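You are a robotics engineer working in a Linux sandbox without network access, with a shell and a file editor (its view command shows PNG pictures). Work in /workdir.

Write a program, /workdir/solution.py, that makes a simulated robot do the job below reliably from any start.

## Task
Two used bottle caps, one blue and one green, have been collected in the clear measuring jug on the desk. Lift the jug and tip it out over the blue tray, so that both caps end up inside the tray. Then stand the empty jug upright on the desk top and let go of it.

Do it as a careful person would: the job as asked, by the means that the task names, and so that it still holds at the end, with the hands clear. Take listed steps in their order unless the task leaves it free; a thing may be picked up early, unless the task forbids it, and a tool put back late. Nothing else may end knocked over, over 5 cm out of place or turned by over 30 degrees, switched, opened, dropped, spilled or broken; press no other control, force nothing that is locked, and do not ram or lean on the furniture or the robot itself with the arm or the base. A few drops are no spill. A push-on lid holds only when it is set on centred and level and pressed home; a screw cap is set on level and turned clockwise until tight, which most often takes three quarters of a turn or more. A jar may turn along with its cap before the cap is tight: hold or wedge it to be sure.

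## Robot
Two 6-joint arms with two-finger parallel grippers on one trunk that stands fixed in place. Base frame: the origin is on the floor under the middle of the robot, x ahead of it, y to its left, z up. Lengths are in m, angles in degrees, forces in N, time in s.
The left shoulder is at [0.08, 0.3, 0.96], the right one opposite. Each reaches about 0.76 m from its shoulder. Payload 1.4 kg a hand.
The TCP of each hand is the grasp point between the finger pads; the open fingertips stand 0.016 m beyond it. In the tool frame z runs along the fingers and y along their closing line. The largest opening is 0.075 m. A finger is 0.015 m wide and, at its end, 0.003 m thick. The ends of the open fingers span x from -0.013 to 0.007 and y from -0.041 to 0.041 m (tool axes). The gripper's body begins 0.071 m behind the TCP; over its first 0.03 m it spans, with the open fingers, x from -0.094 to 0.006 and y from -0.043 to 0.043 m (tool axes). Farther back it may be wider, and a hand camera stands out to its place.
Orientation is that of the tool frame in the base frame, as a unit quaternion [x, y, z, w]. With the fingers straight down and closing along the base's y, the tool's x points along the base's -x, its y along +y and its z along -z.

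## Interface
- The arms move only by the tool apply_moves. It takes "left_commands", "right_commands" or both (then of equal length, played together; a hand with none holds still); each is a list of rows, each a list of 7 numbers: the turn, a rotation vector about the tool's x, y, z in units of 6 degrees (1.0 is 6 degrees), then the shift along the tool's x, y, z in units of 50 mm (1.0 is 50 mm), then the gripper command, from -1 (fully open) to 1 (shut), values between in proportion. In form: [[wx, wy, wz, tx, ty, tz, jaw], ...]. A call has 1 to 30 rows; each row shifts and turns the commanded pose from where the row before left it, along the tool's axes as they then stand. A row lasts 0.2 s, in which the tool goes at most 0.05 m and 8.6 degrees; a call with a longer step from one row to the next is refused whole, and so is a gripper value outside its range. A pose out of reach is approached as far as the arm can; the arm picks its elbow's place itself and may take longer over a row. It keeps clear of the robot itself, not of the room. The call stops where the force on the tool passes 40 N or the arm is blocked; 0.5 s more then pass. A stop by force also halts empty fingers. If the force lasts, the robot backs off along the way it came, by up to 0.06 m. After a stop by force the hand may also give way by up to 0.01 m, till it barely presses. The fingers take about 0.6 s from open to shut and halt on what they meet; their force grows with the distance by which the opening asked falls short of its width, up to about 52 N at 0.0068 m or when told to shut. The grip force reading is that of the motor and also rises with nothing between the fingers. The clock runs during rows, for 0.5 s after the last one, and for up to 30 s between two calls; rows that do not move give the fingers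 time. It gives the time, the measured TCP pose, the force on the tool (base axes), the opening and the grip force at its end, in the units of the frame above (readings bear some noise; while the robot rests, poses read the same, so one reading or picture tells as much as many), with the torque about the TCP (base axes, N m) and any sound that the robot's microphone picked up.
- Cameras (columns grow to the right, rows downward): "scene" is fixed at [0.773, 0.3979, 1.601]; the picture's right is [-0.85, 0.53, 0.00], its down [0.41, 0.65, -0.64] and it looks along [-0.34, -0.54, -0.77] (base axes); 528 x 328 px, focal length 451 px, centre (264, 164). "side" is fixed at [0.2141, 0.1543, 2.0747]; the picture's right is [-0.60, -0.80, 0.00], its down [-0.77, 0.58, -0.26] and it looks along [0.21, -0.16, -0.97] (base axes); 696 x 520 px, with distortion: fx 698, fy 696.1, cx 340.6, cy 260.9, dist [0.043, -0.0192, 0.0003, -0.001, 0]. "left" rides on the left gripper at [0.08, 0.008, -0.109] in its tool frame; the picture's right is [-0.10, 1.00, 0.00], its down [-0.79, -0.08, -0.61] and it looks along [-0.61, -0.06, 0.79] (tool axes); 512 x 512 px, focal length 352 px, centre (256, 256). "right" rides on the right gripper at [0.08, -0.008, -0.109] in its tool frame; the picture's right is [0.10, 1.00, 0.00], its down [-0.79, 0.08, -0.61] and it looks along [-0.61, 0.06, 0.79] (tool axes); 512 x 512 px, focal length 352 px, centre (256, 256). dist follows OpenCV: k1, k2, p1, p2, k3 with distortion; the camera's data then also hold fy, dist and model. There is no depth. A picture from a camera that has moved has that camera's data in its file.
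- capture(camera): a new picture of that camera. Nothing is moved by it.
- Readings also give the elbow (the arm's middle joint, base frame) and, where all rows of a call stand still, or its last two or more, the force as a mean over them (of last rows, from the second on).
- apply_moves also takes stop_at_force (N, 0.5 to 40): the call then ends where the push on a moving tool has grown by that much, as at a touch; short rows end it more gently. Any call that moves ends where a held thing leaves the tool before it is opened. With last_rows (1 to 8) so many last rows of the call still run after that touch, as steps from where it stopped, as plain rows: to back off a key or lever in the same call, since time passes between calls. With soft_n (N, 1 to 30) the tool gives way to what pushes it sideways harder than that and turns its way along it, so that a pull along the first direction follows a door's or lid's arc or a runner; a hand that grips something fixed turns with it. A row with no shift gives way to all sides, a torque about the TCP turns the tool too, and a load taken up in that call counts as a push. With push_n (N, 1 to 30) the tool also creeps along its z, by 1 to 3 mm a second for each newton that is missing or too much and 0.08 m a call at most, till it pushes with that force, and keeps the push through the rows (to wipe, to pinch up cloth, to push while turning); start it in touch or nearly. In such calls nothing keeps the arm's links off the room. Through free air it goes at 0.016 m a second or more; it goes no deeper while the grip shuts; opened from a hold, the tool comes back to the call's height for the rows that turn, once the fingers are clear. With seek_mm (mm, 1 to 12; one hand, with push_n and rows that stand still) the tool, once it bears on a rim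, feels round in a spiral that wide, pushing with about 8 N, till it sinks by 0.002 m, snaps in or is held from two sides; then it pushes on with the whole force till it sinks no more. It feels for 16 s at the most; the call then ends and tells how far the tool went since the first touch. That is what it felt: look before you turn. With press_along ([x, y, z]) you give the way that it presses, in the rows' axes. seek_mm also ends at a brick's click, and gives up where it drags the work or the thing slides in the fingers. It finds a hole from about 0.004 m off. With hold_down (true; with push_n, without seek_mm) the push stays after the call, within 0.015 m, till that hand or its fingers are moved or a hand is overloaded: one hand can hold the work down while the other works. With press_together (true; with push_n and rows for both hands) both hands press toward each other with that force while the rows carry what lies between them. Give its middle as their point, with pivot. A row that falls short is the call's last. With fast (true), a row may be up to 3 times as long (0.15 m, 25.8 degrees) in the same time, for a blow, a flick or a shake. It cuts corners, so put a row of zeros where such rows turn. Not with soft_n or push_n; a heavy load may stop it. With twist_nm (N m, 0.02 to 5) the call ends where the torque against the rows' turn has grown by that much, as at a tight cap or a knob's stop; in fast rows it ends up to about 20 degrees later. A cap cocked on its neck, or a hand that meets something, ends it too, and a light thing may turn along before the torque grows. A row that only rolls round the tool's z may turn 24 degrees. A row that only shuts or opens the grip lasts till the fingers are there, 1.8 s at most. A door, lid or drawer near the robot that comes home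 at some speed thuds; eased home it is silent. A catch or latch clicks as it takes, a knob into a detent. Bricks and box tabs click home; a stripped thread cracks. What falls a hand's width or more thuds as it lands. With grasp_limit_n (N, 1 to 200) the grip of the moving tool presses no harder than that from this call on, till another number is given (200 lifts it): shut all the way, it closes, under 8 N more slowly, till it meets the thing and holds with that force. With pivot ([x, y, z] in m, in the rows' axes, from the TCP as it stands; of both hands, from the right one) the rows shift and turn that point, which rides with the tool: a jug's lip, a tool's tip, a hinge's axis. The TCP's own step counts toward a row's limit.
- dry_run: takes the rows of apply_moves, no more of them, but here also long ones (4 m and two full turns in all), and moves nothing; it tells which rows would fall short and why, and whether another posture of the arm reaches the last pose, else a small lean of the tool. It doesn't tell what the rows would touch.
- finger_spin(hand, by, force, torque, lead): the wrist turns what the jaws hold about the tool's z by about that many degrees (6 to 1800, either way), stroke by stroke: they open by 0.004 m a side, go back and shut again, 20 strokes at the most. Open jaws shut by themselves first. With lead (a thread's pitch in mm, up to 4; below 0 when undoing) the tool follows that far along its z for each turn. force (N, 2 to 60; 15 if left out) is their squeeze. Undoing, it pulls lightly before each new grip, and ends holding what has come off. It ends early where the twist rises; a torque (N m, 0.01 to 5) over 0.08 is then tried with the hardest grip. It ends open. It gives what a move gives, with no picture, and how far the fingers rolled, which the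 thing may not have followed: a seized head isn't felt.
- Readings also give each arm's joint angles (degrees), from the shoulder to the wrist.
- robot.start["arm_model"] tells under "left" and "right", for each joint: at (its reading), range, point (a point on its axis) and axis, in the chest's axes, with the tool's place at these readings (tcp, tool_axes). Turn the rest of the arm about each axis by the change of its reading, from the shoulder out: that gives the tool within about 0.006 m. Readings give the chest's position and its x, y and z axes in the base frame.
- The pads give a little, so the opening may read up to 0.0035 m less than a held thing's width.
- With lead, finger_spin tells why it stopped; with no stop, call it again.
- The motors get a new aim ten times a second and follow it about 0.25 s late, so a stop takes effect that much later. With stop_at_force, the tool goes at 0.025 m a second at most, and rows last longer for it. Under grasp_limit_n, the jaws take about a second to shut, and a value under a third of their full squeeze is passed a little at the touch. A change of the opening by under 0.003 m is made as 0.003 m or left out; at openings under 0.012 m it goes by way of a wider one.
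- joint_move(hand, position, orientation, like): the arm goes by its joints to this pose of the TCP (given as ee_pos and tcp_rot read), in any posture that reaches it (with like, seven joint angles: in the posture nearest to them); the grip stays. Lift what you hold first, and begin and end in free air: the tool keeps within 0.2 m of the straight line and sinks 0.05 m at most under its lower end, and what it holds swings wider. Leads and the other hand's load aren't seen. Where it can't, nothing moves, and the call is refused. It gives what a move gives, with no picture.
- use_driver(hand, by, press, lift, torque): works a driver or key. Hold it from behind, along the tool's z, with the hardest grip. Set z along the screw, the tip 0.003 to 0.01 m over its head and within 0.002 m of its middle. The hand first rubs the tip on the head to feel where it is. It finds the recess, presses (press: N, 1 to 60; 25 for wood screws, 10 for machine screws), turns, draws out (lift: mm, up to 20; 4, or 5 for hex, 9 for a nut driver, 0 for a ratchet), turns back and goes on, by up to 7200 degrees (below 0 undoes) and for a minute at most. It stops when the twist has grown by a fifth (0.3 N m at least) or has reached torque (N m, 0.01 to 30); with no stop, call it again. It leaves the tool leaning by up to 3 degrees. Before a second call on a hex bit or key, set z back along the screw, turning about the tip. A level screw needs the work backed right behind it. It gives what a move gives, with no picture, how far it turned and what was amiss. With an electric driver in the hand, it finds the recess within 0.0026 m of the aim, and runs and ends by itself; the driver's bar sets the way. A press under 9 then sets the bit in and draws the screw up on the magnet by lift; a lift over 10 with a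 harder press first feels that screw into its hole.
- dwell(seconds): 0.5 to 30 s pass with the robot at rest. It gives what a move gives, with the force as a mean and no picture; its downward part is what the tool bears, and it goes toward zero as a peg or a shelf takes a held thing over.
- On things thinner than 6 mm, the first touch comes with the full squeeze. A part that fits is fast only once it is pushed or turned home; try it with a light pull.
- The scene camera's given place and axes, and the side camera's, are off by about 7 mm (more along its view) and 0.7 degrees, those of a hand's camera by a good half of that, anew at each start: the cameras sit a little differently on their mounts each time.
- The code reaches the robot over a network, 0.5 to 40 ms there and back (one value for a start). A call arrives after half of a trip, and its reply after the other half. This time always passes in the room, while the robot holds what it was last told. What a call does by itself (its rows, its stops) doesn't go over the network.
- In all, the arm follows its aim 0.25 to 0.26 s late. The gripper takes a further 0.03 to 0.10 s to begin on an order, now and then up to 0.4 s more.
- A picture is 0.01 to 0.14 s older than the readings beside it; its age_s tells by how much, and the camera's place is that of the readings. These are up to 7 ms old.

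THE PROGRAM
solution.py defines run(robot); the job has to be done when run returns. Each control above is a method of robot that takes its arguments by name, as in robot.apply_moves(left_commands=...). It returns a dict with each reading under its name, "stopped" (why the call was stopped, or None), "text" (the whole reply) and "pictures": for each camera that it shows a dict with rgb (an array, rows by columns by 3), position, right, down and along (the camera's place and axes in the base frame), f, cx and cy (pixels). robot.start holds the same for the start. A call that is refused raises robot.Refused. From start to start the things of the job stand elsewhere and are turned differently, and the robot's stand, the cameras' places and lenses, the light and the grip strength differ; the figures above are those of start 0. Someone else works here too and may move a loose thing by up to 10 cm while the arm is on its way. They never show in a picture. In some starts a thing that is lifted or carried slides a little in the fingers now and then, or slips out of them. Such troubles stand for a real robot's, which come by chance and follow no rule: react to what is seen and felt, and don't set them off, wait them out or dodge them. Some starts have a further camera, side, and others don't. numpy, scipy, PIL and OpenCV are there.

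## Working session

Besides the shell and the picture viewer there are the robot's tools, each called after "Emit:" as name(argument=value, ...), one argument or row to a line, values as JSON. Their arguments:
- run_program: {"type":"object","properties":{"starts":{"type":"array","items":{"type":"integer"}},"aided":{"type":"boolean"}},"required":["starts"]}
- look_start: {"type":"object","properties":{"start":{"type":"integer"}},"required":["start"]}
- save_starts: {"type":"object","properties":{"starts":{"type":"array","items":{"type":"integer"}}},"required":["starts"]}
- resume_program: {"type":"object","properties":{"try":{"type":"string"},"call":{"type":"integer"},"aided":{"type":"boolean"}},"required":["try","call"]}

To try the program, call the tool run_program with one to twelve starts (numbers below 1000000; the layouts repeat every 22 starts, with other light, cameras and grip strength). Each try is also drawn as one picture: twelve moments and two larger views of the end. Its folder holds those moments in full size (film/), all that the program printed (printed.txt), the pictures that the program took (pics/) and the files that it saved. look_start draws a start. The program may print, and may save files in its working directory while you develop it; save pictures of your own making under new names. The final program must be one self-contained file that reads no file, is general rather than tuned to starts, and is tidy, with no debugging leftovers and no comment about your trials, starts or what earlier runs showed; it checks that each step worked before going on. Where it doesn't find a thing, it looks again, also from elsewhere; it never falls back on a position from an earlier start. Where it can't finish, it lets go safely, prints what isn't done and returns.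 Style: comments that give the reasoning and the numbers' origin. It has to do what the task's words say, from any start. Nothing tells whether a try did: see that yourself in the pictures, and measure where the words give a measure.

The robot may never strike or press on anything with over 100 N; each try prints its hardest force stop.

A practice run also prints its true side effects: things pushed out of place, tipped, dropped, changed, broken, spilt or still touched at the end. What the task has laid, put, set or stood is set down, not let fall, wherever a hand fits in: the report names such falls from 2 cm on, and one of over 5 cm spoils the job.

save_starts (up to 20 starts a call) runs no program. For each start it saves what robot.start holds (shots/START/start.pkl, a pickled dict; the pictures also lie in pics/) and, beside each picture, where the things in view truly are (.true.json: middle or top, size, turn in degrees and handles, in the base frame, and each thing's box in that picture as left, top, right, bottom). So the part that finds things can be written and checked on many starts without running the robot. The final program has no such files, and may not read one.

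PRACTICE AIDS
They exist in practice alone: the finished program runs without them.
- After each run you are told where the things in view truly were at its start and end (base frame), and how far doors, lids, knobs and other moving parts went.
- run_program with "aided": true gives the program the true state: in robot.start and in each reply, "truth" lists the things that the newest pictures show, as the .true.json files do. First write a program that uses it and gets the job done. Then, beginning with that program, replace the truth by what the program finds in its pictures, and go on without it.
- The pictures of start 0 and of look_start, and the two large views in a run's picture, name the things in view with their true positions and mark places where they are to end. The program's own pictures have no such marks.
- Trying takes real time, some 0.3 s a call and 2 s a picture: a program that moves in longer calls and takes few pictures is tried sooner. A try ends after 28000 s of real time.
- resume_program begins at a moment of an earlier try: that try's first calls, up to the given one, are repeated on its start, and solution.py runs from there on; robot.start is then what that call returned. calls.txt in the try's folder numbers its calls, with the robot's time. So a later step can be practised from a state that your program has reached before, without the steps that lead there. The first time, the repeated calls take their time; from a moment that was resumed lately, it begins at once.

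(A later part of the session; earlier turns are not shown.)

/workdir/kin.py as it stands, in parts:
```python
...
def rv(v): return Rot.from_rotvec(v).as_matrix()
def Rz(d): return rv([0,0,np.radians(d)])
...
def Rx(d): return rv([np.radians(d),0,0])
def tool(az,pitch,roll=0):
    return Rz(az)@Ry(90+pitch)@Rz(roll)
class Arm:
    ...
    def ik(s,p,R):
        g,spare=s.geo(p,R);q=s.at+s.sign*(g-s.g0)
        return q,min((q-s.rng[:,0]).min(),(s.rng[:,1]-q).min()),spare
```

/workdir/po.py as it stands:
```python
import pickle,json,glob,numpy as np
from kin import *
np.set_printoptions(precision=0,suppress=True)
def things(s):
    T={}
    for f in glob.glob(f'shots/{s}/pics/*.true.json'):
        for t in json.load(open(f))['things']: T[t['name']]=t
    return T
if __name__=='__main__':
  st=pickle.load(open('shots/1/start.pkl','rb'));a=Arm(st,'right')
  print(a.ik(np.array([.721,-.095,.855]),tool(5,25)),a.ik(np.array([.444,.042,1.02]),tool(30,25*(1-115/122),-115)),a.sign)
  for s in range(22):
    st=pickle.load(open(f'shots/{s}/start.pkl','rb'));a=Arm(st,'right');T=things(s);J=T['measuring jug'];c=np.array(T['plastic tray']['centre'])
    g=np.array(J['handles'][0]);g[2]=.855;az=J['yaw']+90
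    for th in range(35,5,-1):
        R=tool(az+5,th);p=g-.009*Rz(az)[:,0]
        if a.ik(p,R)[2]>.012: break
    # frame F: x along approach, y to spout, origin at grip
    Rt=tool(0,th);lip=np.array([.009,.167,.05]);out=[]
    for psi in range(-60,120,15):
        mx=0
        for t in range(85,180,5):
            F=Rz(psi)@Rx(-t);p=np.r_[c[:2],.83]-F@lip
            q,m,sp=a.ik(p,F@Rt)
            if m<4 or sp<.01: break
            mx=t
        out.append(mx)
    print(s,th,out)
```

```bash
cd /workdir; cat > po2.py <<'E'
from po import *
for s in (0,3,8,9,10,14,15,21):
  st=pickle.load(open(f'shots/{s}/start.pkl','rb'));a=Arm(st,'right');T=things(s);c=np.array(T['plastic tray']['centre'])
  for th in (15,25,35):
    Rt=tool(0,th);row=[]
    for sig in (-90,-60,-45,-30,-15,0,15,30,):
      best=(0,0)
      lip=np.array([.009,.095,.05])+Rz(sig)@[0,.062,0]
      for psi in range(-150,150,15):
        mx=0
        for t in range(85,180,5):
            F=Rz(psi)@Rx(-t)@Rz(-sig);p=np.r_[c[:2],.83]-F@lip
            q,m,sp=a.ik(p,F@Rt)
            if m<4 or sp<.01: break
            mx=t
        best=max(best,(mx,psi))
      row.append(best)
    print(s,th,row)
E
python3 po2.py
```

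```text
0 15 [(135, -150), (140, 45), (140, 30), (135, 15), (125, 0), (105, 90), (0, 135), (0, 135)]
0 25 [(130, -150), (135, 45), (135, 30), (130, 15), (115, 15), (100, 105), (0, 135), (0, 135)]
0 35 [(120, -150), (125, 45), (125, 30), (120, 15), (110, 15), (100, 45), (0, 135), (0, 135)]
3 15 [(130, -150), (115, 60), (140, 30), (135, 15), (125, 0), (110, 90), (0, 135), (0, 135)]
3 25 [(125, -150), (110, 60), (130, 30), (125, 15), (115, 15), (110, 45), (0, 135), (0, 135)]
3 35 [(120, -150), (110, 60), (125, 30), (120, 15), (105, 105), (105, 60), (85, 120), (0, 135)]
8 15 [(155, 30), (155, 0), (150, 0), (140, -15), (125, -30), (90, 60), (0, 135), (0, 135)]
8 25 [(150, 30), (145, 0), (140, 0), (130, -15), (115, -15), (90, 75), (0, 135), (0, 135)]
8 35 [(135, 30), (130, 15), (130, 0), (115, 0), (110, -15), (90, 90), (0, 135), (0, 135)]
9 15 [(155, 60), (155, 30), (150, 15), (140, 0), (125, 0), (95, 90), (0, 135), (0, 135)]
9 25 [(145, 60), (145, 30), (135, 30), (130, 15), (115, 15), (95, 15), (0, 135), (0, 135)]
9 35 [(135, 60), (130, 30), (125, 30), (120, 15), (105, 90), (90, 120), (0, 135), (0, 135)]
10 15 [(130, -135), (0, 135), (140, 45), (135, 30), (125, 15), (115, 105), (0, 135), (0, 135)]
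10 25 [(145, -150), (0, 135), (120, 60), (125, 30), (115, 30), (110, 75), (85, 120), (0, 135)]
10 35 [(135, -150), (0, 135), (115, 60), (115, 45), (105, 120), (105, 120), (85, 135), (0, 135)]
14 15 [(155, -150), (145, 45), (140, 30), (135, 30), (120, 15), (105, 105), (0, 135), (0, 135)]
14 25 [(145, -150), (130, 60), (130, 45), (125, 30), (115, 15), (100, 120), (0, 135), (0, 135)]
14 35 [(135, -150), (125, 60), (125, 45), (120, 30), (105, 120), (100, 60), (0, 135), (0, 135)]
15 15 [(115, -150), (145, 30), (145, 15), (140, 0), (125, -15), (110, 15), (0, 135), (0, 135)]
15 25 [(110, -150), (140, 30), (135, 15), (130, 0), (115, 0), (105, 15), (0, 135), (0, 135)]
15 35 [(105, -150), (130, 30), (130, 15), (115, 15), (110, 0), (100, 45), (0, 135), (0, 135)]
21 15 [(140, 45), (155, 30), (150, 15), (140, 0), (120, 0), (95, 90), (0, 135), (0, 135)]
21 25 [(145, 60), (140, 30), (135, 15), (125, 15), (115, 0), (90, 105), (0, 135), (0, 135)]
21 35 [(135, 60), (130, 30), (125, 30), (120, 15), (105, 90), (90, 120), (0, 135), (0, 135)]
```

```bash
cd /workdir
cat > base.py <<'E'
def truth(rep,name): return [t for t in rep['truth'] if name in t['name']]
def short(rep):
    return ' | '.join(f"{t['name'][-3:]} {t['centre']} y{t['yaw']:.0f} t{t['tilt']}" for t in rep['truth'] if any(k in t['name'] for k in('jug','tray','cap')))
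class Hand:
    def __init__(s,robot,side):
        s.r=robot;s.side=side;s.arm=Arm(robot.start,side);s.last=robot.start;s.jaw=-1.0;s.tag=''
    def pose(s): return np.array(s.last[s.side+'_ee_pos']),Rot.from_quat(s.last[s.side+'_tcp_rot']).as_matrix()
    def q(s): return np.array(s.last[s.side+'_joint angles'])[[0,1,3,4,5,6]]
    def rows(s,p0,R0,p,R,jaw,step=0.04,turn=8):
        w=Rot.from_matrix(R0.T@R).as_rotvec();n=int(max(1,np.ceil(np.linalg.norm(p-p0)/step),np.ceil(np.degrees(np.linalg.norm(w))/turn)))
        out=[];Rc=R0
        for i in range(n):
            out.append(list(np.degrees(w/n)/6)+list(Rc.T@(p-p0)/n/0.05)+[jaw]);Rc=Rc@rv(w/n)
        return out
    def go(s,p,R,**kw): return s.path([(np.array(p,float),R)],**kw)
    def path(s,W,jaw=None,step=0.04,turn=8,**kw):
        if jaw is not None: s.jaw=jaw
        rows=[];a=s.pose()
        for w in W: rows+=s.rows(*a,*w,s.jaw,step,turn);a=w
        for i in range(0,len(rows),30):
            s.last=s.r.apply_moves(**{s.side+'_commands':rows[i:i+30]},**kw)
        s.cp,s.cR=a
        s.rep()
        return s.last
    def grip(s,jaw,n=3,**kw):
        s.jaw=jaw;s.last=s.r.apply_moves(**{s.side+'_commands':[[0]*6+[jaw]]*n},**kw);s.rep()
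    def rep(s):
        pp,RR=s.pose()
        print(s.tag,s.last['t'],np.round(s.cp,3),'err',np.round((pp-s.cp)*1000),np.round(np.degrees(Rot.from_matrix(RR@s.cR.T).as_rotvec())),'w',s.last[s.side+'_grip_width'],'F',s.last[s.side+'_wrist_force'],s.last['stopped'] or '',[l for l in s.last['text'].split('\n') if 'ound' in l or 'heard' in l] or '','##',short(s.last) if 'truth' in s.last else '')
E
cat > t4.py <<'E'
import json,pickle
def run(robot):
    h=Hand(robot,'right');a=h.arm;log=[]
    def cap(*cams):
        for c in cams:
            if c in robot.start['pictures']:
                r=robot.capture(camera=c);log.append(dict(tag=h.tag,cam=c,pic=r['pictures'][c],truth=r['truth'],pose=h.pose(),w=h.last['right_grip_width'],q=h.q()))
                pickle.dump(log,open('log.pkl','wb'))
                h.last['truth']=r['truth']
    def plan():
        J=truth(h.last,'jug')[0];g=np.array(J['handles'][0]);g[2]=.857;az=J['yaw']+90
        p=g-.009*Rz(az)[:,0]
        for th in range(25,5,-1):
            if a.ik(p,tool(az+5,th))[2]>.014: break
        return p,az+5,th,g+Rz(az)@[0,.095,0]
    p,az,th,c=plan()
    # overview
    d=c-a.base;b=np.degrees(np.arctan2(d[1],d[0]))
    R=tool(b,60);camp=np.r_[c[:2],1.08]-Rz(b)@[.27,0,0];pl=camp-R@[.08,-.008,-.109]
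    h.tag='over';h.path([(h.pose()[0]+[0,0,.1],h.pose()[1]),(pl,R)]);cap('right','scene','side')
    p,az,th,c=plan();f=Rz(az)[:,0]
    h.tag='look';h.go(p-.11*f+[0,0,.05],tool(az+8,46));cap('right')
    p,az,th,c=plan();f=Rz(az)[:,0]
    h.tag='pre';h.go(p-.045*f+[0,0,.01],tool(az,th+12),jaw=0.1);h.go(p-.045*f+[0,0,.01],tool(az,th+12));cap('right')
    p2=plan()[0]
    if np.linalg.norm(p2-p)>.005:
        print('MOVED');p,az,th,c=plan();f=Rz(az)[:,0]
        h.go(h.pose()[0]-.05*f+[0,0,.03],h.pose()[1]);h.go(p-.045*f+[0,0,.01],tool(az,th+12));h.go(p-.045*f+[0,0,.01],tool(az,th+12));cap('right')
    R=tool(az,th)
    h.tag='in';h.go(p,R,step=.01);h.go(p,R);cap('right')
    h.tag='shut';h.grip(1,2);cap('right')
    up=p-.02*f+[0,0,.09]
    h.tag='lift';h.go(up,R,step=.02);h.go(up,R);cap('right','scene')
    T=truth(h.last,'tray')[0];tc=np.array(T['centre'])
    Rt=tool(0,th);best=None
    def pose(psi,sig,t):
        F=Rz(psi)@Rx(-t)@Rz(-sig);lip=np.array([.009,.095,.048])+Rz(sig)@[0,.06,0]
        foot=np.array([.009,.095,-.097])+Rz(sig)@[0,.05,0]
        pp=np.r_[tc[:2]-.03*Rz(psi)[:2,1],0]-F@lip;pp[2]=.835-min((F@lip)[2],(F@foot)[2])
        return pp,F@Rt
    for sig in (-30,-45):
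        for psi in range(-60,90,5):
            mx=0;mm=99
            for t in range(0,136,5):
                q,m,sp=a.ik(*pose(psi,sig,t))
                if m<4 or sp<.02: break
                mx=t;mm=min(mm,m)
            if best is None or (mx,mm)>best[0]: best=((mx,mm),psi,sig)
    (mx,_),psi,sig=best;print(best)
    h.tag='carry';h.go(*pose(psi,sig,0),step=.03);h.go(*pose(psi,sig,0));cap('right','scene','side')
    t0=0
    for t in (25,40,80,90,100,110,120,mx):
        h.tag=f'tip{t}';h.path([pose(psi,sig,u) for u in np.linspace(t0,t,1+max(2,(t-t0)//5))[1:]],turn=3 if t>80 else 8);t0=t
    cap('right','scene','side')
    h.tag='back';h.path([pose(psi,sig,u) for u in np.linspace(t0,0,19)[1:]])
    h.tag='ret';h.go(up,R,step=.03);h.go(up,R);cap('right','scene')
    h.tag='down';h.go(p+[0,0,.02],R,step=.02);h.go(p+[0,0,.02],R);h.go(p,R,step=.008);h.go(p-[0,0,.008],R)
    h.tag='open';h.grip(0.1,2)
    h.tag='out';h.path([(p-.045*f+[0,0,.01],tool(az,th+12)),(p-.11*f+[0,0,.05],tool(az+8,46))],step=.02);cap('right')
    h.tag='end';h.go(pl,tool(b,60),jaw=-1);cap('right','scene','side')
E
cat kin.py base.py t4.py > solution.py
```

```text
(no output)
```

Emit:
run_program(
  starts=[19],
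  aided=true,
)

```text
start 19: the program ran to its end; ended at 44 s after 50 calls; force stops 0; side effects: none; picture: runs/006_start19/film.png
truly, at the start (base frame, m): measuring jug middle [0.771, -0.014, 0.833], turned -90.0 degrees; plastic tray middle [0.515, -0.069, 0.782], turned 79.0 degrees; used bottle cap middle [0.79, -0.02, 0.77], turned -90.0 degrees; used bottle cap middle [0.75, 0.02, 0.771], turned -90.0 degrees; grey desk top [0.83, 0.45, 0.76], turned -90.0 degrees; plaster flake middle [0.709, 0.038, 0.761], turned -90.0 degrees
truly, at the end (base frame, m): measuring jug middle [0.766, -0.013, 0.833], turned -85.0 degrees; plastic tray middle [0.517, -0.07, 0.782], turned 79.0 degrees; used bottle cap middle [0.521, -0.066, 0.776], turned -65.0 degrees; used bottle cap middle [0.508, -0.05, 0.769], turned 144.0 degrees; grey desk top [0.83, 0.45, 0.76], turned -90.0 degrees; plaster flake middle [0.748, -0.012, 0.76], turned -13.0 degrees; plaster flake middle [0.709, 0.038, 0.761], turned -90.0 degrees; plaster flake middle [0.837, 0.013, 0.761], turned 141.0 degrees; plaster flake middle [0.895, 0.047, 0.761], turned -142.0 degrees; lid middle [1.04, -0.02, 0.999], turned -90.0 degrees; hand soap bottle pump middle [1.05, -0.125, 0.918], slid to -0.0 (shut 0.0, open 0.013); cleaner bottle middle [1.04, -0.02, 0.884], turned -90.0 degrees; hand soap bottle middle [1.05, -0.135, 0.828], turned -90.0 degrees
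truly, parts that move: hand soap bottle pump slides from 0 (shut) to 13 (open) mm: -0 at the start, -0 to -0 on the way, -0 at the end; green spray bottle trigger turns from 0 (shut) to 20 (open) degrees: -0 at the start, -0 to -0 on the way, -0 at the end
t0 | cap [0.521, -0.066, 0.776] y-65 t31 | cap [0.508, -0.05, 0.769] y144 t0
back 31.2 [ 0.618 -0.212  0.932] err [-3. -2. 11.] [-3. -1. -1.] w 0.009 F [1.2, 0.5, 2.1]   ## jug [0.554, -0.16, 0.908] y-34 t7 | ray [0.517, -0.07, 0.782] y79 t0 | cap [0.521, -0.066, 0.776] y-65 t31 | cap [0.508, -0.05, 0.769] y144 t0
ret 33.3 [ 0.742 -0.097  0.947] err [-10.  -2. -10.] [-0.  3.  1.] w 0.0091 F [4.4, 0.1, -0.4]   ## jug [0.733, -0.02, 0.903] y-84 t6 | ray [0.517, -0.07, 0.782] y79 t0 | cap [0.521, -0.066, 0.776] y-65 t31 | cap [0.508, -0.05, 0.769] y144 t0
ret 34.2 [ 0.742 -0.097  0.947] err [-1. -2. -4.] [-0.  1. -0.] w 0.0091 F [-16.5, -5.3, -1.5]   ## jug [0.745, -0.019, 0.91] y-86 t5 | ray [0.517, -0.07, 0.782] y79 t0 | cap [0.521, -0.066, 0.776] y-65 t31 | cap [0.508, -0.05, 0.769] y144 t0
down 35.5 [ 0.762 -0.095  0.877] err [4. 4. 3.] [-0. -0. -0.] w 0.0091 F [-15.9, -4.8, 0.3]   ## jug [0.769, -0.011, 0.847] y-86 t4 | ray [0.517, -0.07, 0.782] y79 t0 | cap [0.521, -0.066, 0.776] y-65 t31 | cap [0.508, -0.05, 0.769] y144 t0
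down 36.2 [ 0.762 -0.095  0.877] err [ 3.  2. -8.] [ 0. -0. -0.] w 0.009 F [15.0, 4.8, -3.8]   ## jug [0.767, -0.011, 0.836] y-85 t3 | ray [0.517, -0.07, 0.782] y79 t0 | cap [0.521, -0.066, 0.776] y-65 t31 | cap [0.508, -0.05, 0.769] y144 t0
down 37.2 [ 0.762 -0.095  0.857] err [ 2.  2. 10.] [ 1. -1. -0.] w 0.009 F [3.7, 2.3, -1.5]   ## jug [0.767, -0.011, 0.835] y-85 t2 | ray [0.517, -0.07, 0.782] y79 t0 | cap [0.521, -0.066, 0.776] y-65 t31 | cap [0.508, -0.05, 0.769] y144 t0
down 37.9 [ 0.762 -0.095  0.849] err [ 2.  1. 16.] [ 1. -1.  0.] w 0.009 F [-9.9, -3.7, 0.0]   ## jug [0.767, -0.011, 0.835] y-85 t2 | ray [0.517, -0.07, 0.782] y79 t0 | cap [0.521, -0.066, 0.776] y-65 t31 | cap [0.508, -0.05, 0.769] y144 t0
open 39.8 [ 0.762 -0.095  0.849] err [ 2.  2. 16.] [ 1. -1.  0.] w 0.034 F [0.5, -0.4, 0.5]   ## jug [0.766, -0.013, 0.833] y-85 t1 | ray [0.517, -0.07, 0.782] y79 t0 | cap [0.521, -0.066, 0.776] y-65 t31 | cap [0.508, -0.05, 0.769] y144 t0
out 42.0 [ 0.652 -0.105  0.907] err [  0.  -2. -14.] [-0.  1.  0.] w 0.034 F [-7.5, -1.2, -2.7]   ## jug [0.766, -0.013, 0.833] y-85 t1 | ray [0.517, -0.07, 0.782] y79 t0 | cap [0.521, -0.066, 0.776] y-65 t31 | cap [0.508, -0.05, 0.769] y144 t0
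end 43.4 [ 0.633 -0.05   1.026] err [ 16. -44. -84.] [  4. -11.  -8.] w 0.0748 F [1.5, 0.2, 0.5]   ## jug [0.766, -0.013, 0.833] y-85 t1 | ray [0.517, -0.07, 0.782] y79 t0 | cap [0.521, -0.066, 0.776] y-65 t31 | cap [0.508, -0.05, 0.769] y144 t0
```

```bash
cd /workdir; d=$(ls -d runs/* | tail -1); cat $d/printed.txt | sed 's/ | ray [^|]*//' | head -18
```

```text
over 2.2 [ 0.633 -0.05   1.026] err [-122. -129.  -21.] [ -3.  14. -11.] w 0.075 F [-10.1, -3.2, -4.4]   ## jug [0.771, -0.014, 0.833] y-90 t1| cap [0.79, -0.02, 0.77] y-90 t1 | cap [0.75, 0.02, 0.771] y-90 t1
look 3.8 [ 0.652 -0.105  0.907] err [2. 1. 7.] [ 0. -0. -0.] w 0.075 F [-10.3, -4.5, 0.2]   ## jug [0.771, -0.014, 0.833] y-90 t1| cap [0.79, -0.02, 0.77] y-90 t1 | cap [0.75, 0.02, 0.771] y-90 t1
pre 5.1 [ 0.717 -0.099  0.867] err [-3.  0. -5.] [-0.  1.  0.] w 0.0339 F [-12.2, -5.6, 0.0]   ## jug [0.771, -0.014, 0.833] y-90 t1| cap [0.79, -0.02, 0.77] y-90 t1 | cap [0.75, 0.02, 0.771] y-90 t1
pre 5.8 [ 0.717 -0.099  0.867] err [ 1.  1. -1.] [-0. -0.  0.] w 0.0339 F [-8.4, -3.5, 0.3]   ## jug [0.771, -0.014, 0.833] y-90 t1| cap [0.79, -0.02, 0.77] y-90 t1 | cap [0.75, 0.02, 0.771] y-90 t1
in 7.4 [ 0.762 -0.095  0.857] err [-1.  3.  4.] [ 1. -0. -0.] w 0.0339 F [-2.1, -0.8, 1.5]   ## jug [0.771, -0.014, 0.833] y-90 t1| cap [0.79, -0.02, 0.77] y-90 t1 | cap [0.75, 0.02, 0.771] y-90 t1
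in 8.3 [ 0.762 -0.095  0.857] err [0. 2. 4.] [ 0. -0. -0.] w 0.0339 F [-16.3, -4.4, 2.7]   ## jug [0.771, -0.014, 0.833] y-90 t1| cap [0.79, -0.02, 0.77] y-90 t1 | cap [0.75, 0.02, 0.771] y-90 t1
shut 9.6 [ 0.762 -0.095  0.857] err [0. 2. 4.] [ 0. -0. -0.] w 0.0097 F [-5.4, -2.1, 1.9]   ## jug [0.768, -0.009, 0.833] y-89 t1| cap [0.782, -0.01, 0.771] y-87 t1 | cap [0.743, 0.027, 0.771] y-88 t1
lift 11.2 [ 0.742 -0.097  0.947] err [ -4.  -6. -42.] [-2.  4.  0.] w 0.0097 F [0.7, 0.4, -2.2]   ## jug [0.74, -0.02, 0.871] y-88 t6| cap [0.75, -0.023, 0.807] y-86 t6 | cap [0.71, 0.014, 0.81] y-87 t6
lift 12.1 [ 0.742 -0.097  0.947] err [ -4.  -3. -10.] [-1.  2. -0.] w 0.0097 F [7.8, 2.5, -4.2]   ## jug [0.744, -0.02, 0.904] y-89 t4| cap [0.756, -0.023, 0.841] y-87 t4 | cap [0.717, 0.014, 0.842] y-88 t4
((135, np.float64(15.780412449172431)), 15, -45)
carry 14.3 [ 0.618 -0.212  0.932] err [6. 6. 4.] [ 2. -2. -1.] w 0.0097 F [-6.7, 1.2, -4.1]   ## jug [0.562, -0.149, 0.906] y-35 t3| cap [0.574, -0.137, 0.844] y-33 t3 | cap [0.521, -0.148, 0.842] y-34 t3
carry 15.1 [ 0.618 -0.212  0.932] err [2. 0. 7.] [ 0. -1.  0.] w 0.0097 F [-4.4, 2.7, -4.4]   ## jug [0.556, -0.157, 0.908] y-33 t2| cap [0.566, -0.147, 0.845] y-31 t2 | cap [0.514, -0.158, 0.844] y-32 t2
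tip25 16.8 [ 0.62  -0.22   0.975] err [-0. -3. -6.] [0. 1. 0.] w 0.0097 F [8.9, -0.6, -2.0]   ## jug [0.56, -0.19, 0.915] y-30 t26| cap [0.563, -0.182, 0.841] y-24 t26 | cap [0.533, -0.19, 0.842] y-18 t26
tip40 17.9 [ 0.618 -0.212  0.989] err [-1.  1.  4.] [ 0. -0.  0.] w 0.0092 F [12.2, -0.3, 1.5]   ## jug [0.565, -0.194, 0.925] y-25 t45| cap [0.573, -0.21, 0.853] y-18 t45 | cap [0.544, -0.217, 0.854] y-15 t45
tip80 20.0 [ 0.602 -0.151  0.974] err [-3.  1. 12.] [ 1. -0.  0.] w 0.0092 F [-4.1, -3.1, -1.5]   ## jug [0.559, -0.18, 0.914] y6 t84| cap [0.578, -0.235, 0.869] y11 t89 | cap [0.548, -0.241, 0.868] y12 t90
tip90 21.3 [ 0.596 -0.13   0.969] err [ 0. -1. -5.] [-0.  0.  0.] w 0.0092 F [-9.5, -7.3, -1.9]   ## jug [0.559, -0.174, 0.896] y18 t95| cap [0.578, -0.231, 0.863] y32 t117 | cap [0.549, -0.237, 0.862] y33 t118
tip100 22.6 [ 0.59  -0.107  0.975] err [ 0.  1. -2.] [ 0. -0.  0.] w 0.0092 F [-6.4, -5.3, -3.1]   ## jug [0.556, -0.159, 0.911] y29 t105| cap [0.539, -0.133, 0.843] y88 t159 | cap [0.508, -0.052, 0.769] y144 t0
tip110 24.0 [ 0.583 -0.083  0.977] err [2. 2. 1.] [ 1. -0. -0.] w 0.0092 F [-8.8, -8.6, -2.7]   ## jug [0.554, -0.144, 0.924] y38 t114| cap [0.521, -0.066, 0.776] y-65 t31 | cap [0.508, -0.05, 0.769] y144 t0
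```

```bash
cd /workdir; grep -n -o '^[a-z0-9]* \|ray [^|]*' runs/006*/printed.txt | paste - - | awk '{print $1,$3,$4}' | uniq -f1 | head; python3 - <<'E'
s=open('base.py').read()
s=s.replace("def truth(","LOG=open('trace.txt','w')\ndef print(*a):\n    LOG.write(' '.join(map(str,a))+'\\n');LOG.flush()\ndef truth(",1)
open('base.py','w').write(s)
s=open('t4.py').read()
s=s.replace("R=tool(b,60);camp=np.r_[c[:2],1.08]-Rz(b)@[.27,0,0];pl=camp-R@[.08,-.008,-.109]",
"""for dist in np.arange(.24,.6,.01):
        ov=np.degrees(np.arctan2(1.08-.83,dist))+17;R=tool(b,ov);camp=np.r_[c[:2],1.08]-Rz(b)@[dist,0,0];pl=camp-R@[.08,-.008,-.109]
        q,m,sp=a.ik(pl,R)
        if sp>.02 and m>4: break
    print('dist',dist,ov)""").replace("tool(b,60)","tool(b,ov)")
open('t4.py','w').write(s)
E
cat kin.py base.py t4.py > solution.py
```

```text
1:over [0.515, -0.069,
5:in [0.516, -0.069,
6:in [0.517, -0.07,
```

Emit:
run_program(
  starts=[0,2,4,5,8,9,10,13,15,21],
  aided=true,
)

```text
start 0: the program ran to its end; ended at 43 s after 50 calls; force stops 0; side effects: none; picture: runs/007_start0/film.png
truly, at the start (base frame, m): measuring jug middle [0.721, -0.014, 0.833], turned -90.0 degrees; plastic tray middle [0.452, -0.026, 0.782], turned -7.0 degrees; used bottle cap middle [0.74, -0.02, 0.77], turned -90.0 degrees; used bottle cap middle [0.7, 0.02, 0.771], turned -90.0 degrees; plaster flake middle [0.659, 0.038, 0.761], turned -90.0 degrees; desk bin pedal middle [0.749, 0.52, 0.789], turned to -0.0 degrees (shut 0.0, open 10.0)
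truly, at the end (base frame, m): measuring jug middle [0.724, -0.014, 0.833], turned -88.0 degrees; plastic tray middle [0.452, -0.026, 0.782], turned -7.0 degrees; used bottle cap middle [0.453, -0.013, 0.769], turned 91.0 degrees; used bottle cap middle [0.458, -0.057, 0.769], turned -23.0 degrees; grey desk top [0.78, 0.45, 0.76], turned -90.0 degrees; plaster flake middle [0.659, 0.038, 0.761], turned -90.0 degrees; plaster flake middle [0.698, -0.012, 0.76], turned -13.0 degrees; plaster flake middle [0.787, 0.013, 0.761], turned 141.0 degrees; desk bin pedal middle [0.749, 0.52, 0.789], turned to -0.0 degrees (shut 0.0, open 10.0); plaster flake middle [0.845, 0.047, 0.761], turned -142.0 degrees
truly, parts that move: desk bin pedal turns from 0 (shut) to 10 (open) degrees: -0 at the start, -0 to -0 on the way, -0 at the end; hand soap bottle pump slides from 0 (shut) to 13 (open) mm: -0 at the start, -0 to -0 on the way, -0 at the end; green spray bottle trigger turns from 0 (shut) to 20 (open) degrees: -0 at the start, -0 to -0 on the way, -0 at the end

start 2: the program ran to its end; ended at 44 s after 50 calls; force stops 0; side effects: jug tipped; jug was dropped, not set down; picture: runs/007_start2/film.png
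truly, at the start (base frame, m): measuring jug middle [0.721, 0.036, 0.833], turned -90.0 degrees; plastic tray middle [0.482, -0.022, 0.782], turned 77.0 degrees; used bottle cap middle [0.74, 0.03, 0.77], turned -90.0 degrees; used bottle cap middle [0.7, 0.07, 0.771], turned -90.0 degrees; grey desk top [0.78, 0.5, 0.76], turned -90.0 degrees; plaster flake middle [0.659, 0.088, 0.761], turned -90.0 degrees; plaster flake middle [0.698, 0.038, 0.76], turned -13.0 degrees; kitchen scale tare button middle [0.604, -0.675, 0.929], slid to -0.0 (shut 0.0, open 0.002); kitchen scale middle [0.69, -0.62, 0.919], turned -90.0 degrees
truly, at the end (base frame, m): measuring jug middle [0.473, -0.055, 0.82], turned 4.0 degrees; plastic tray middle [0.481, -0.026, 0.782], turned 76.0 degrees; used bottle cap middle [0.415, 0.033, 0.769], turned -47.0 degrees; used bottle cap middle [0.442, 0.047, 0.769], turned 141.0 degrees; grey desk top [0.78, 0.5, 0.76], turned -90.0 degrees; plaster flake middle [0.659, 0.088, 0.761], turned -90.0 degrees; plaster flake middle [0.698, 0.038, 0.761], turned -13.0 degrees; plaster flake middle [0.787, 0.063, 0.761], turned 141.0 degrees
truly, parts that move: kitchen scale tare button slides from 0 (shut) to 2 (open) mm: -0 at the start, -0 to -0 on the way, -0 at the end; hand soap bottle pump slides from 0 (shut) to 13 (open) mm: -0 at the start, -0 to -0 on the way, -0 at the end

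start 4: the program ran to its end; ended at 45 s after 50 calls; force stops 0; side effects: none; picture: runs/007_start4/film.png
truly, at the start (base frame, m): measuring jug middle [0.671, -0.014, 0.833], turned -90.0 degrees; plastic tray middle [0.416, 0.079, 0.782], turned -135.0 degrees; used bottle cap middle [0.69, -0.02, 0.77], turned -90.0 degrees; used bottle cap middle [0.65, 0.02, 0.771], turned -90.0 degrees; grey desk top [0.73, 0.45, 0.76], turned -90.0 degrees; plaster flake middle [0.609, 0.038, 0.761], turned -90.0 degrees; desk bin pedal middle [0.699, 0.52, 0.789], turned to -0.0 degrees (shut 0.0, open 10.0); pedal bin middle [0.765, 0.52, 0.916], turned -90.0 degrees; kitchen scale middle [0.64, -0.67, 0.919], turned -90.0 degrees
truly, at the end (base frame, m): measuring jug middle [0.682, -0.012, 0.834], turned -89.0 degrees; plastic tray middle [0.416, 0.079, 0.782], turned -135.0 degrees; used bottle cap middle [0.391, 0.048, 0.769], turned 148.0 degrees; used bottle cap middle [0.522, 0.112, 0.769], turned 91.0 degrees; grey desk top [0.73, 0.45, 0.76], turned -90.0 degrees; plaster flake middle [0.609, 0.038, 0.761], turned -90.0 degrees; plaster flake middle [0.648, -0.012, 0.76], turned -13.0 degrees; plaster flake middle [0.74, 0.013, 0.761], turned 137.0 degrees; desk bin pedal middle [0.699, 0.52, 0.789], turned to -0.0 degrees (shut 0.0, open 10.0); plaster flake middle [0.795, 0.047, 0.761], turned -142.0 degrees; lid middle [0.94, -0.02, 0.999], turned -90.0 degrees; pedal bin middle [0.765, 0.52, 0.916], turned -90.0 degrees
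truly, parts that move: desk bin pedal turns from 0 (shut) to 10 (open) degrees: -0 at the start, -0 to -0 on the way, -0 at the end; hand soap bottle pump slides from 0 (shut) to 13 (open) mm: -0 at the start, -0 to -0 on the way, -0 at the end; green spray bottle trigger turns from 0 (shut) to 20 (open) degrees: -0 at the start, -0 to -0 on the way, -0 at the end

start 5: the program ran to its end; ended at 45 s after 50 calls; force stops 0; side effects: none; picture: runs/007_start5/film.png
truly, at the start (base frame, m): measuring jug middle [0.771, -0.014, 0.833], turned -90.0 degrees; plastic tray middle [0.512, -0.054, 0.782], turned -121.0 degrees; used bottle cap middle [0.79, -0.02, 0.77], turned -90.0 degrees; used bottle cap middle [0.75, 0.02, 0.771], turned -90.0 degrees; grey desk top [0.83, 0.45, 0.76], turned -90.0 degrees; plaster flake middle [0.709, 0.038, 0.761], turned -90.0 degrees
truly, at the end (base frame, m): measuring jug middle [0.772, -0.011, 0.833], turned -81.0 degrees; plastic tray middle [0.466, -0.065, 0.782], turned -119.0 degrees; used bottle cap middle [0.471, -0.038, 0.769], turned -174.0 degrees; used bottle cap middle [0.46, -0.057, 0.776], turned 10.0 degrees; grey desk top [0.83, 0.45, 0.76], turned -90.0 degrees; plaster flake middle [0.709, 0.038, 0.761], turned -90.0 degrees; plaster flake middle [0.748, -0.012, 0.76], turned -13.0 degrees; plaster flake middle [0.837, 0.013, 0.761], turned 141.0 degrees
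truly, parts that move: hand soap bottle pump slides from 0 (shut) to 13 (open) mm: -0 at the start, -0 to -0 on the way, -0 at the end

start 8: the program ran to its end; ended at 44 s after 50 calls; force stops 0; side effects: none; picture: runs/007_start8/film.png
truly, at the start (base frame, m): measuring jug middle [0.499, -0.52, 0.833], turned -135.0 degrees; plastic tray middle [0.395, -0.308, 0.782], turned 60.0 degrees; used bottle cap middle [0.509, -0.537, 0.77], turned -135.0 degrees; used bottle cap middle [0.509, -0.481, 0.771], turned -135.0 degrees; grey desk top [0.87, -0.233, 0.76], turned -135.0 degrees; kitchen scale middle [0.014, -0.962, 0.919], turned -135.0 degrees; plaster flake middle [0.493, -0.439, 0.761], turned -135.0 degrees; plaster flake middle [0.566, -0.548, 0.761], turned 96.0 degrees
truly, at the end (base frame, m): measuring jug middle [0.498, -0.523, 0.833], turned -129.0 degrees; plastic tray middle [0.394, -0.308, 0.782], turned 60.0 degrees; used bottle cap middle [0.381, -0.346, 0.769], turned 88.0 degrees; used bottle cap middle [0.395, -0.315, 0.778], turned -8.0 degrees; grey desk top [0.87, -0.233, 0.76], turned -135.0 degrees; plaster flake middle [0.493, -0.439, 0.761], turned -135.0 degrees; plaster flake middle [0.485, -0.502, 0.76], turned -58.0 degrees; plaster flake middle [0.566, -0.548, 0.761], turned 96.0 degrees; plaster flake middle [0.631, -0.564, 0.761], turned 173.0 degrees; lid middle [0.686, -0.714, 0.999], turned -135.0 degrees; hand soap bottle pump middle [0.619, -0.796, 0.918], slid to -0.0 (shut 0.0, open 0.013); cleaner bottle middle [0.686, -0.714, 0.884], turned -135.0 degrees
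truly, parts that move: hand soap bottle pump slides from 0 (shut) to 13 (open) mm: -0 at the start, -0 to -0 on the way, -0 at the end; right desk drawer slides from 0 (shut) to 310 (open) mm: 0 at the start, 0 to 0 on the way, 0 at the end; green spray bottle trigger turns from 0 (shut) to 20 (open) degrees: -0 at the start, -0 to -0 on the way, -0 at the end

start 9: the program ran to its end; ended at 43 s after 50 calls; force stops 0; side effects: none; picture: runs/007_start9/film.png
truly, at the start (base frame, m): measuring jug middle [0.671, 0.036, 0.833], turned -90.0 degrees; plastic tray middle [0.408, -0.096, 0.782], turned 174.0 degrees; used bottle cap middle [0.69, 0.03, 0.77], turned -90.0 degrees; used bottle cap middle [0.65, 0.07, 0.771], turned -90.0 degrees; grey desk top [0.73, 0.5, 0.76], turned -90.0 degrees; plaster flake middle [0.609, 0.088, 0.761], turned -90.0 degrees; plaster flake middle [0.648, 0.038, 0.76], turned -13.0 degrees; kitchen scale middle [0.64, -0.62, 0.919], turned -90.0 degrees; desk bin pedal middle [0.699, 0.57, 0.789], turned to -0.0 degrees (shut 0.0, open 10.0); plaster flake middle [0.737, 0.063, 0.761], turned 141.0 degrees
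truly, at the end (base frame, m): measuring jug middle [0.673, 0.039, 0.833], turned -88.0 degrees; plastic tray middle [0.408, -0.096, 0.782], turned 174.0 degrees; used bottle cap middle [0.405, -0.103, 0.769], turned 97.0 degrees; used bottle cap middle [0.377, -0.062, 0.778], turned -139.0 degrees; grey desk top [0.73, 0.5, 0.76], turned -90.0 degrees; plaster flake middle [0.609, 0.088, 0.761], turned -90.0 degrees; plaster flake middle [0.648, 0.038, 0.76], turned -13.0 degrees; plaster flake middle [0.737, 0.063, 0.761], turned 141.0 degrees; desk bin pedal middle [0.699, 0.57, 0.789], turned to -0.0 degrees (shut 0.0, open 10.0); plaster flake middle [0.795, 0.097, 0.761], turned -142.0 degrees; lid middle [0.94, 0.03, 0.999], turned -90.0 degrees
truly, parts that move: desk bin pedal turns from 0 (shut) to 10 (open) degrees: -0 at the start, -0 to -0 on the way, -0 at the end; hand soap bottle pump slides from 0 (shut) to 13 (open) mm: -0 at the start, -0 to -0 on the way, -0 at the end

start 10: the program ran to its end; ended at 43 s after 50 calls; force stops 0; side effects: none; picture: runs/007_start10/film.png
truly, at the start (base frame, m): measuring jug middle [0.671, 0.036, 0.833], turned -90.0 degrees; plastic tray middle [0.397, 0.14, 0.782], turned 82.0 degrees; used bottle cap middle [0.69, 0.03, 0.77], turned -90.0 degrees; used bottle cap middle [0.65, 0.07, 0.771], turned -90.0 degrees; grey desk top [0.73, 0.5, 0.76], turned -90.0 degrees; plaster flake middle [0.609, 0.088, 0.761], turned -90.0 degrees; plaster flake middle [0.648, 0.038, 0.76], turned -13.0 degrees; kitchen scale middle [0.64, -0.62, 0.919], turned -90.0 degrees; desk bin pedal middle [0.699, 0.57, 0.789], turned to -0.0 degrees (shut 0.0, open 10.0); plaster flake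 middle [0.737, 0.063, 0.761], turned 141.0 degrees
truly, at the end (base frame, m): measuring jug middle [0.671, 0.038, 0.833], turned -85.0 degrees; plastic tray middle [0.397, 0.14, 0.782], turned 82.0 degrees; used bottle cap middle [0.415, 0.177, 0.778], turned 39.0 degrees; used bottle cap middle [0.416, 0.158, 0.778], turned -148.0 degrees; grey desk top [0.73, 0.5, 0.76], turned -90.0 degrees; plaster flake middle [0.609, 0.088, 0.761], turned -90.0 degrees; plaster flake middle [0.648, 0.038, 0.76], turned -13.0 degrees; plaster flake middle [0.737, 0.063, 0.761], turned 141.0 degrees; desk bin pedal middle [0.699, 0.57, 0.789], turned to -0.0 degrees (shut 0.0, open 10.0); plaster flake middle [0.795, 0.097, 0.761], turned -142.0 degrees
truly, parts that move: desk bin pedal turns from 0 (shut) to 10 (open) degrees: -0 at the start, -0 to -0 on the way, -0 at the end; hand soap bottle pump slides from 0 (shut) to 13 (open) mm: -0 at the start, -0 to -0 on the way, -0 at the end; green spray bottle trigger turns from 0 (shut) to 20 (open) degrees: -0 at the start, -0 to -0 on the way, -0 at the end

start 13: the program ran to its end; ended at 43 s after 50 calls; force stops 0; side effects: none; picture: runs/007_start13/film.png
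truly, at the start (base frame, m): measuring jug middle [0.671, -0.014, 0.833], turned -90.0 degrees; plastic tray middle [0.453, 0.001, 0.782], turned -84.0 degrees; used bottle cap middle [0.69, -0.02, 0.77], turned -90.0 degrees; used bottle cap middle [0.65, 0.02, 0.771], turned -90.0 degrees; grey desk top [0.73, 0.45, 0.76], turned -90.0 degrees; plaster flake middle [0.609, 0.038, 0.761], turned -90.0 degrees; desk bin pedal middle [0.699, 0.52, 0.789], turned to -0.0 degrees (shut 0.0, open 10.0); plaster flake middle [0.682, 0.053, 0.761], turned 64.0 degrees; plaster flake middle [0.648, -0.012, 0.76], turned -13.0 degrees; pedal bin middle [0.765, 0.52, 0.916], turned -90.0 degrees
truly, at the end (base frame, m): measuring jug middle [0.677, -0.015, 0.833], turned -87.0 degrees; plastic tray middle [0.453, 0.001, 0.782], turned -84.0 degrees; used bottle cap middle [0.435, 0.048, 0.769], turned 150.0 degrees; used bottle cap middle [0.444, -0.012, 0.778], turned 32.0 degrees; grey desk top [0.73, 0.45, 0.76], turned -90.0 degrees; plaster flake middle [0.609, 0.038, 0.761], turned -90.0 degrees; plaster flake middle [0.648, -0.012, 0.76], turned -13.0 degrees; plaster flake middle [0.682, 0.053, 0.761], turned 64.0 degrees; plaster flake middle [0.737, 0.013, 0.761], turned 141.0 degrees; desk bin pedal middle [0.699, 0.52, 0.789], turned to -0.0 degrees (shut 0.0, open 10.0); plaster flake middle [0.795, 0.047, 0.761], turned -142.0 degrees; lid middle [0.94, -0.02, 0.999], turned -90.0 degrees; pedal bin middle [0.765, 0.52, 0.916], turned -90.0 degrees
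truly, parts that move: desk bin pedal turns from 0 (shut) to 10 (open) degrees: -0 at the start, -0 to -0 on the way, -0 at the end; hand soap bottle pump slides from 0 (shut) to 13 (open) mm: -0 at the start, -0 to -0 on the way, -0 at the end

start 15: the program ran to its end; ended at 43 s after 50 calls; force stops 0; side effects: none; picture: runs/007_start15/film.png
truly, at the start (base frame, m): measuring jug middle [0.721, -0.064, 0.833], turned -90.0 degrees; plastic tray middle [0.504, -0.103, 0.782], turned 91.0 degrees; used bottle cap middle [0.74, -0.07, 0.77], turned -90.0 degrees; used bottle cap middle [0.7, -0.03, 0.771], turned -90.0 degrees; desk bin pedal middle [0.749, 0.47, 0.789], turned to -0.0 degrees (shut 0.0, open 10.0); plaster flake middle [0.659, -0.012, 0.761], turned -90.0 degrees
truly, at the end (base frame, m): measuring jug middle [0.724, -0.062, 0.833], turned -88.0 degrees; plastic tray middle [0.504, -0.103, 0.782], turned 91.0 degrees; used bottle cap middle [0.486, -0.092, 0.775], turned -156.0 degrees; used bottle cap middle [0.509, -0.074, 0.769], turned 49.0 degrees; grey desk top [0.78, 0.4, 0.76], turned -90.0 degrees; plaster flake middle [0.659, -0.012, 0.761], turned -90.0 degrees; plaster flake middle [0.698, -0.062, 0.76], turned -13.0 degrees; plaster flake middle [0.787, -0.037, 0.761], turned 141.0 degrees; desk bin pedal middle [0.749, 0.47, 0.789], turned to -0.0 degrees (shut 0.0, open 10.0); plaster flake middle [0.845, -0.003, 0.761], turned -142.0 degrees
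truly, parts that move: desk bin pedal turns from 0 (shut) to 10 (open) degrees: -0 at the start, -0 to -0 on the way, -0 at the end; hand soap bottle pump slides from 0 (shut) to 13 (open) mm: -0 at the start, -0 to -0 on the way, -0 at the end; green spray bottle trigger turns from 0 (shut) to 20 (open) degrees: -0 at the start, -0 to -0 on the way, -0 at the end

start 21: the program ran to its end; ended at 44 s after 50 calls; force stops 0; side effects: none; picture: runs/007_start21/film.png
truly, at the start (base frame, m): measuring jug middle [0.671, -0.014, 0.833], turned -90.0 degrees; plastic tray middle [0.406, -0.121, 0.782], turned 147.0 degrees; used bottle cap middle [0.69, -0.02, 0.77], turned -90.0 degrees; used bottle cap middle [0.65, 0.02, 0.771], turned -90.0 degrees; grey desk top [0.73, 0.45, 0.76], turned -90.0 degrees; plaster flake middle [0.609, 0.038, 0.761], turned -90.0 degrees; desk bin pedal middle [0.699, 0.52, 0.789], turned to -0.0 degrees (shut 0.0, open 10.0); plaster flake middle [0.648, -0.012, 0.76], turned -13.0 degrees; pedal bin middle [0.765, 0.52, 0.916], turned -90.0 degrees; kitchen scale middle [0.64, -0.67, 0.919], turned -90.0 degrees
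truly, at the end (base frame, m): measuring jug middle [0.674, -0.01, 0.833], turned -86.0 degrees; plastic tray middle [0.406, -0.121, 0.782], turned 147.0 degrees; used bottle cap middle [0.417, -0.086, 0.769], turned -167.0 degrees; used bottle cap middle [0.402, -0.122, 0.778], turned 7.0 degrees; grey desk top [0.73, 0.45, 0.76], turned -90.0 degrees; plaster flake middle [0.609, 0.038, 0.761], turned -90.0 degrees; plaster flake middle [0.648, -0.012, 0.76], turned -13.0 degrees; plaster flake middle [0.737, 0.013, 0.761], turned 141.0 degrees; desk bin pedal middle [0.699, 0.52, 0.789], turned to -0.0 degrees (shut 0.0, open 10.0); plaster flake middle [0.795, 0.047, 0.761], turned -142.0 degrees; pedal bin middle [0.765, 0.52, 0.916], turned -90.0 degrees; lid middle [0.94, -0.02, 0.999], turned -90.0 degrees
truly, parts that move: desk bin pedal turns from 0 (shut) to 10 (open) degrees: -0 at the start, -0 to -0 on the way, -0 at the end; hand soap bottle pump slides from 0 (shut) to 13 (open) mm: -0 at the start, -0 to -0 on the way, -0 at the end; green spray bottle trigger turns from 0 (shut) to 20 (open) degrees: -0 at the start, -0 to -0 on the way, -0 at the end
```

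```bash
cd /workdir; sed 's/ | ray [^|]*//; s/| cap.*//' runs/007_start2/trace.txt | sed -n 8,22p;  sed 's/| cap.*//' runs/007_start5/trace.txt | sed -n 1,12p; for d in runs/007*; do echo $d $(grep -o ' w 0.0[01][0-9]*' $d/trace.txt | uniq | tr -d 'w\n') $(grep -c MOVED $d/trace.txt); done
```

```text
shut 10.0 [ 0.712 -0.045  0.857] err [ 3. -1.  3.] [-0. -1. -0.] w 0.0094 F [0.8, 0.5, 1.8]   ## jug [0.72, 0.035, 0.836] y-87 t5
lift 11.5 [ 0.692 -0.047  0.947] err [ -5.  -8. -34.] [-2.  4. -0.] w 0.0085 F [-2.1, -1.7, -5.1]   ## jug [0.691, 0.023, 0.877] y-86 t18
lift 12.2 [ 0.692 -0.047  0.947] err [-2. -1. -8.] [-1.  1.  0.] w 0.0082 F [13.5, 6.3, -0.3]   ## jug [0.695, 0.032, 0.904] y-86 t16
((135, np.float64(9.949754517242866)), 20, -45)
carry 14.5 [ 0.595 -0.155  0.932] err [ 6.  3. 13.] [ 2. -4. -1.] w 0.0082 F [-5.2, 2.2, -2.7]   ## jug [0.53, -0.106, 0.914] y-27 t10
carry 15.2 [ 0.595 -0.155  0.932] err [-1.  1.  5.] [ 0. -1.  1.] w 0.0082 F [-8.6, 0.4, -2.4]   ## jug [0.52, -0.111, 0.908] y-26 t13
tip25 16.8 [ 0.598 -0.162  0.975] err [ -1.  -1. -14.] [0. 2. 0.] w 0.0082 F [0.5, 0.1, -3.9]   ## jug [0.529, -0.138, 0.907] y-24 t34
tip40 18.0 [ 0.595 -0.155  0.989] err [-1. -0. -0.] [ 0.  1. -0.] w 0.0082 F [6.3, 2.1, -0.8]   ## jug [0.533, -0.144, 0.92] y-20 t49
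tip80 20.1 [ 0.574 -0.096  0.974] err [-0.  2. 16.] [ 2. -1.  1.] w 0.0082 F [-0.5, -0.6, -0.4]   ## jug [0.534, -0.13, 0.91] y6 t87
tip90 21.7 [ 0.566 -0.074  0.969] err [ 1.  0. -7.] [ 0.  0. -0.] w 0.0082 F [-3.5, -1.9, -1.4]   ## jug [0.531, -0.125, 0.887] y16 t97
tip100 23.1 [ 0.558 -0.052  0.975] err [1. 2. 2.] [ 0. -1.  0.] w 0.0074 F [-7.2, -8.8, -2.4]   ## jug [0.538, -0.108, 0.897] y25 t100
tip110 24.4 [ 0.549 -0.029  0.977] err [ 1. -1.  0.] [0. 0. 0.] w 0.0074 F [-6.2, -8.8, -0.9]   ## jug [0.533, -0.1, 0.905] y37 t110
tip120 26.3 [ 0.541 -0.006  0.975] err [ 1. -1.  5.] [-0. -1. -0.] w 0.0 F [-0.2, -0.8, -0.5] stopped in row 4 (right hand): the held thing left the tool; the commanded pose is now the measured one  ## jug [0.513, -0.049, 0.818] y18 t86
tip135 28.0 [0.529 0.027 0.963] err [ 1. -1.  7.] [ 1. -0.  0.] w 0.0 F [-2.9, -5.4, 1.9]   ## jug [0.513, -0.049, 0.818] y18 t86
back 32.2 [ 0.595 -0.155  0.932] err [-1.  1.  4.] [-2. -1. -0.] w 0.0 F [0.7, 0.3, 1.8]   ## jug [0.513, -0.049, 0.818] y18 t86
dist 0.3800000000000001 50.34070734647701
over 2.6 [ 0.539 -0.089  1.047] err [-3. -1.  2.] [-0.  0. -0.] w 0.0749 F [-4.1, -1.4, -3.4]   ## jug [0.771, -0.014, 0.833] y-90 t1 | ray [0.512, -0.054, 0.782] y-121 t0 
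look 4.3 [ 0.652 -0.105  0.907] err [2. 2. 1.] [ 0. -0.  1.] w 0.0749 F [1.4, 0.5, 0.2]   ## jug [0.771, -0.014, 0.833] y-90 t1 | ray [0.512, -0.054, 0.782] y-121 t0 
pre 5.6 [ 0.717 -0.099  0.867] err [ 1. -2.  1.] [-0.  0. -0.] w 0.0342 F [4.8, 1.1, 0.4]   ## jug [0.771, -0.014, 0.833] y-90 t1 | ray [0.512, -0.054, 0.782] y-121 t0 
pre 6.3 [ 0.717 -0.099  0.867] err [ 2. -1. -2.] [-0. -0. -0.] w 0.0342 F [2.8, 0.8, 1.2]   ## jug [0.771, -0.014, 0.833] y-90 t1 | ray [0.512, -0.054, 0.782] y-121 t0 
in 8.1 [ 0.762 -0.095  0.857] err [ 1.  4. 14.] [ 1. -1.  0.] w 0.0342 F [-16.9, -5.0, 3.6]   ## jug [0.772, -0.015, 0.833] y-88 t1 | ray [0.529, -0.053, 0.782] y-119 t0 
in 8.9 [ 0.762 -0.095  0.857] err [ 3.  3. 17.] [ 1. -2.  0.] w 0.0342 F [-1.1, 0.5, 3.0]   ## jug [0.773, -0.016, 0.833] y-87 t1 | ray [0.532, -0.053, 0.782] y-119 t0 
shut 10.1 [ 0.762 -0.095  0.857] err [ 4.  3. 17.] [ 1. -2.  0.] w 0.0093 F [-1.2, 0.2, 5.0]   ## jug [0.773, -0.012, 0.838] y-85 t4 | ray [0.532, -0.053, 0.782] y-119 t0 
lift 11.5 [ 0.742 -0.097  0.947] err [ -5.  -5. -62.] [-3.  6. -0.] w 0.0093 F [10.2, 3.9, -3.1]   ## jug [0.74, -0.026, 0.841] y-86 t11 | ray [0.521, -0.055, 0.782] y-118 t0 
lift 12.7 [ 0.742 -0.097  0.947] err [-4. -4. -9.] [-1.  2. -0.] w 0.0093 F [-5.1, -2.4, -3.5]   ## jug [0.744, -0.025, 0.895] y-86 t7 | ray [0.52, -0.055, 0.782] y-118 t0 
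((135, np.float64(17.394017583190305)), 15, -45)
carry 14.8 [ 0.621 -0.197  0.932] err [5. 3. 5.] [ 2. -3. -1.] w 0.0093 F [-4.4, 1.2, -3.8]   ## jug [0.56, -0.144, 0.908] y-32 t4 | ray [0.52, -0.055, 0.782] y-118 t0 
runs/007_start0 0.0097 0.0096 0
runs/007_start10 0.0095 0
runs/007_start13 0.0095 0
runs/007_start15 0.0092 0
runs/007_start2 0.0094 0.0085 0.0082 0.0074 0
runs/007_start21 0.0092 0.0089 0.0081 0
runs/007_start4 0.0097 0.0096 0.0094 0
runs/007_start5 0.0093 0
runs/007_start8 0.0092 0
runs/007_start9 0.0092 0
```

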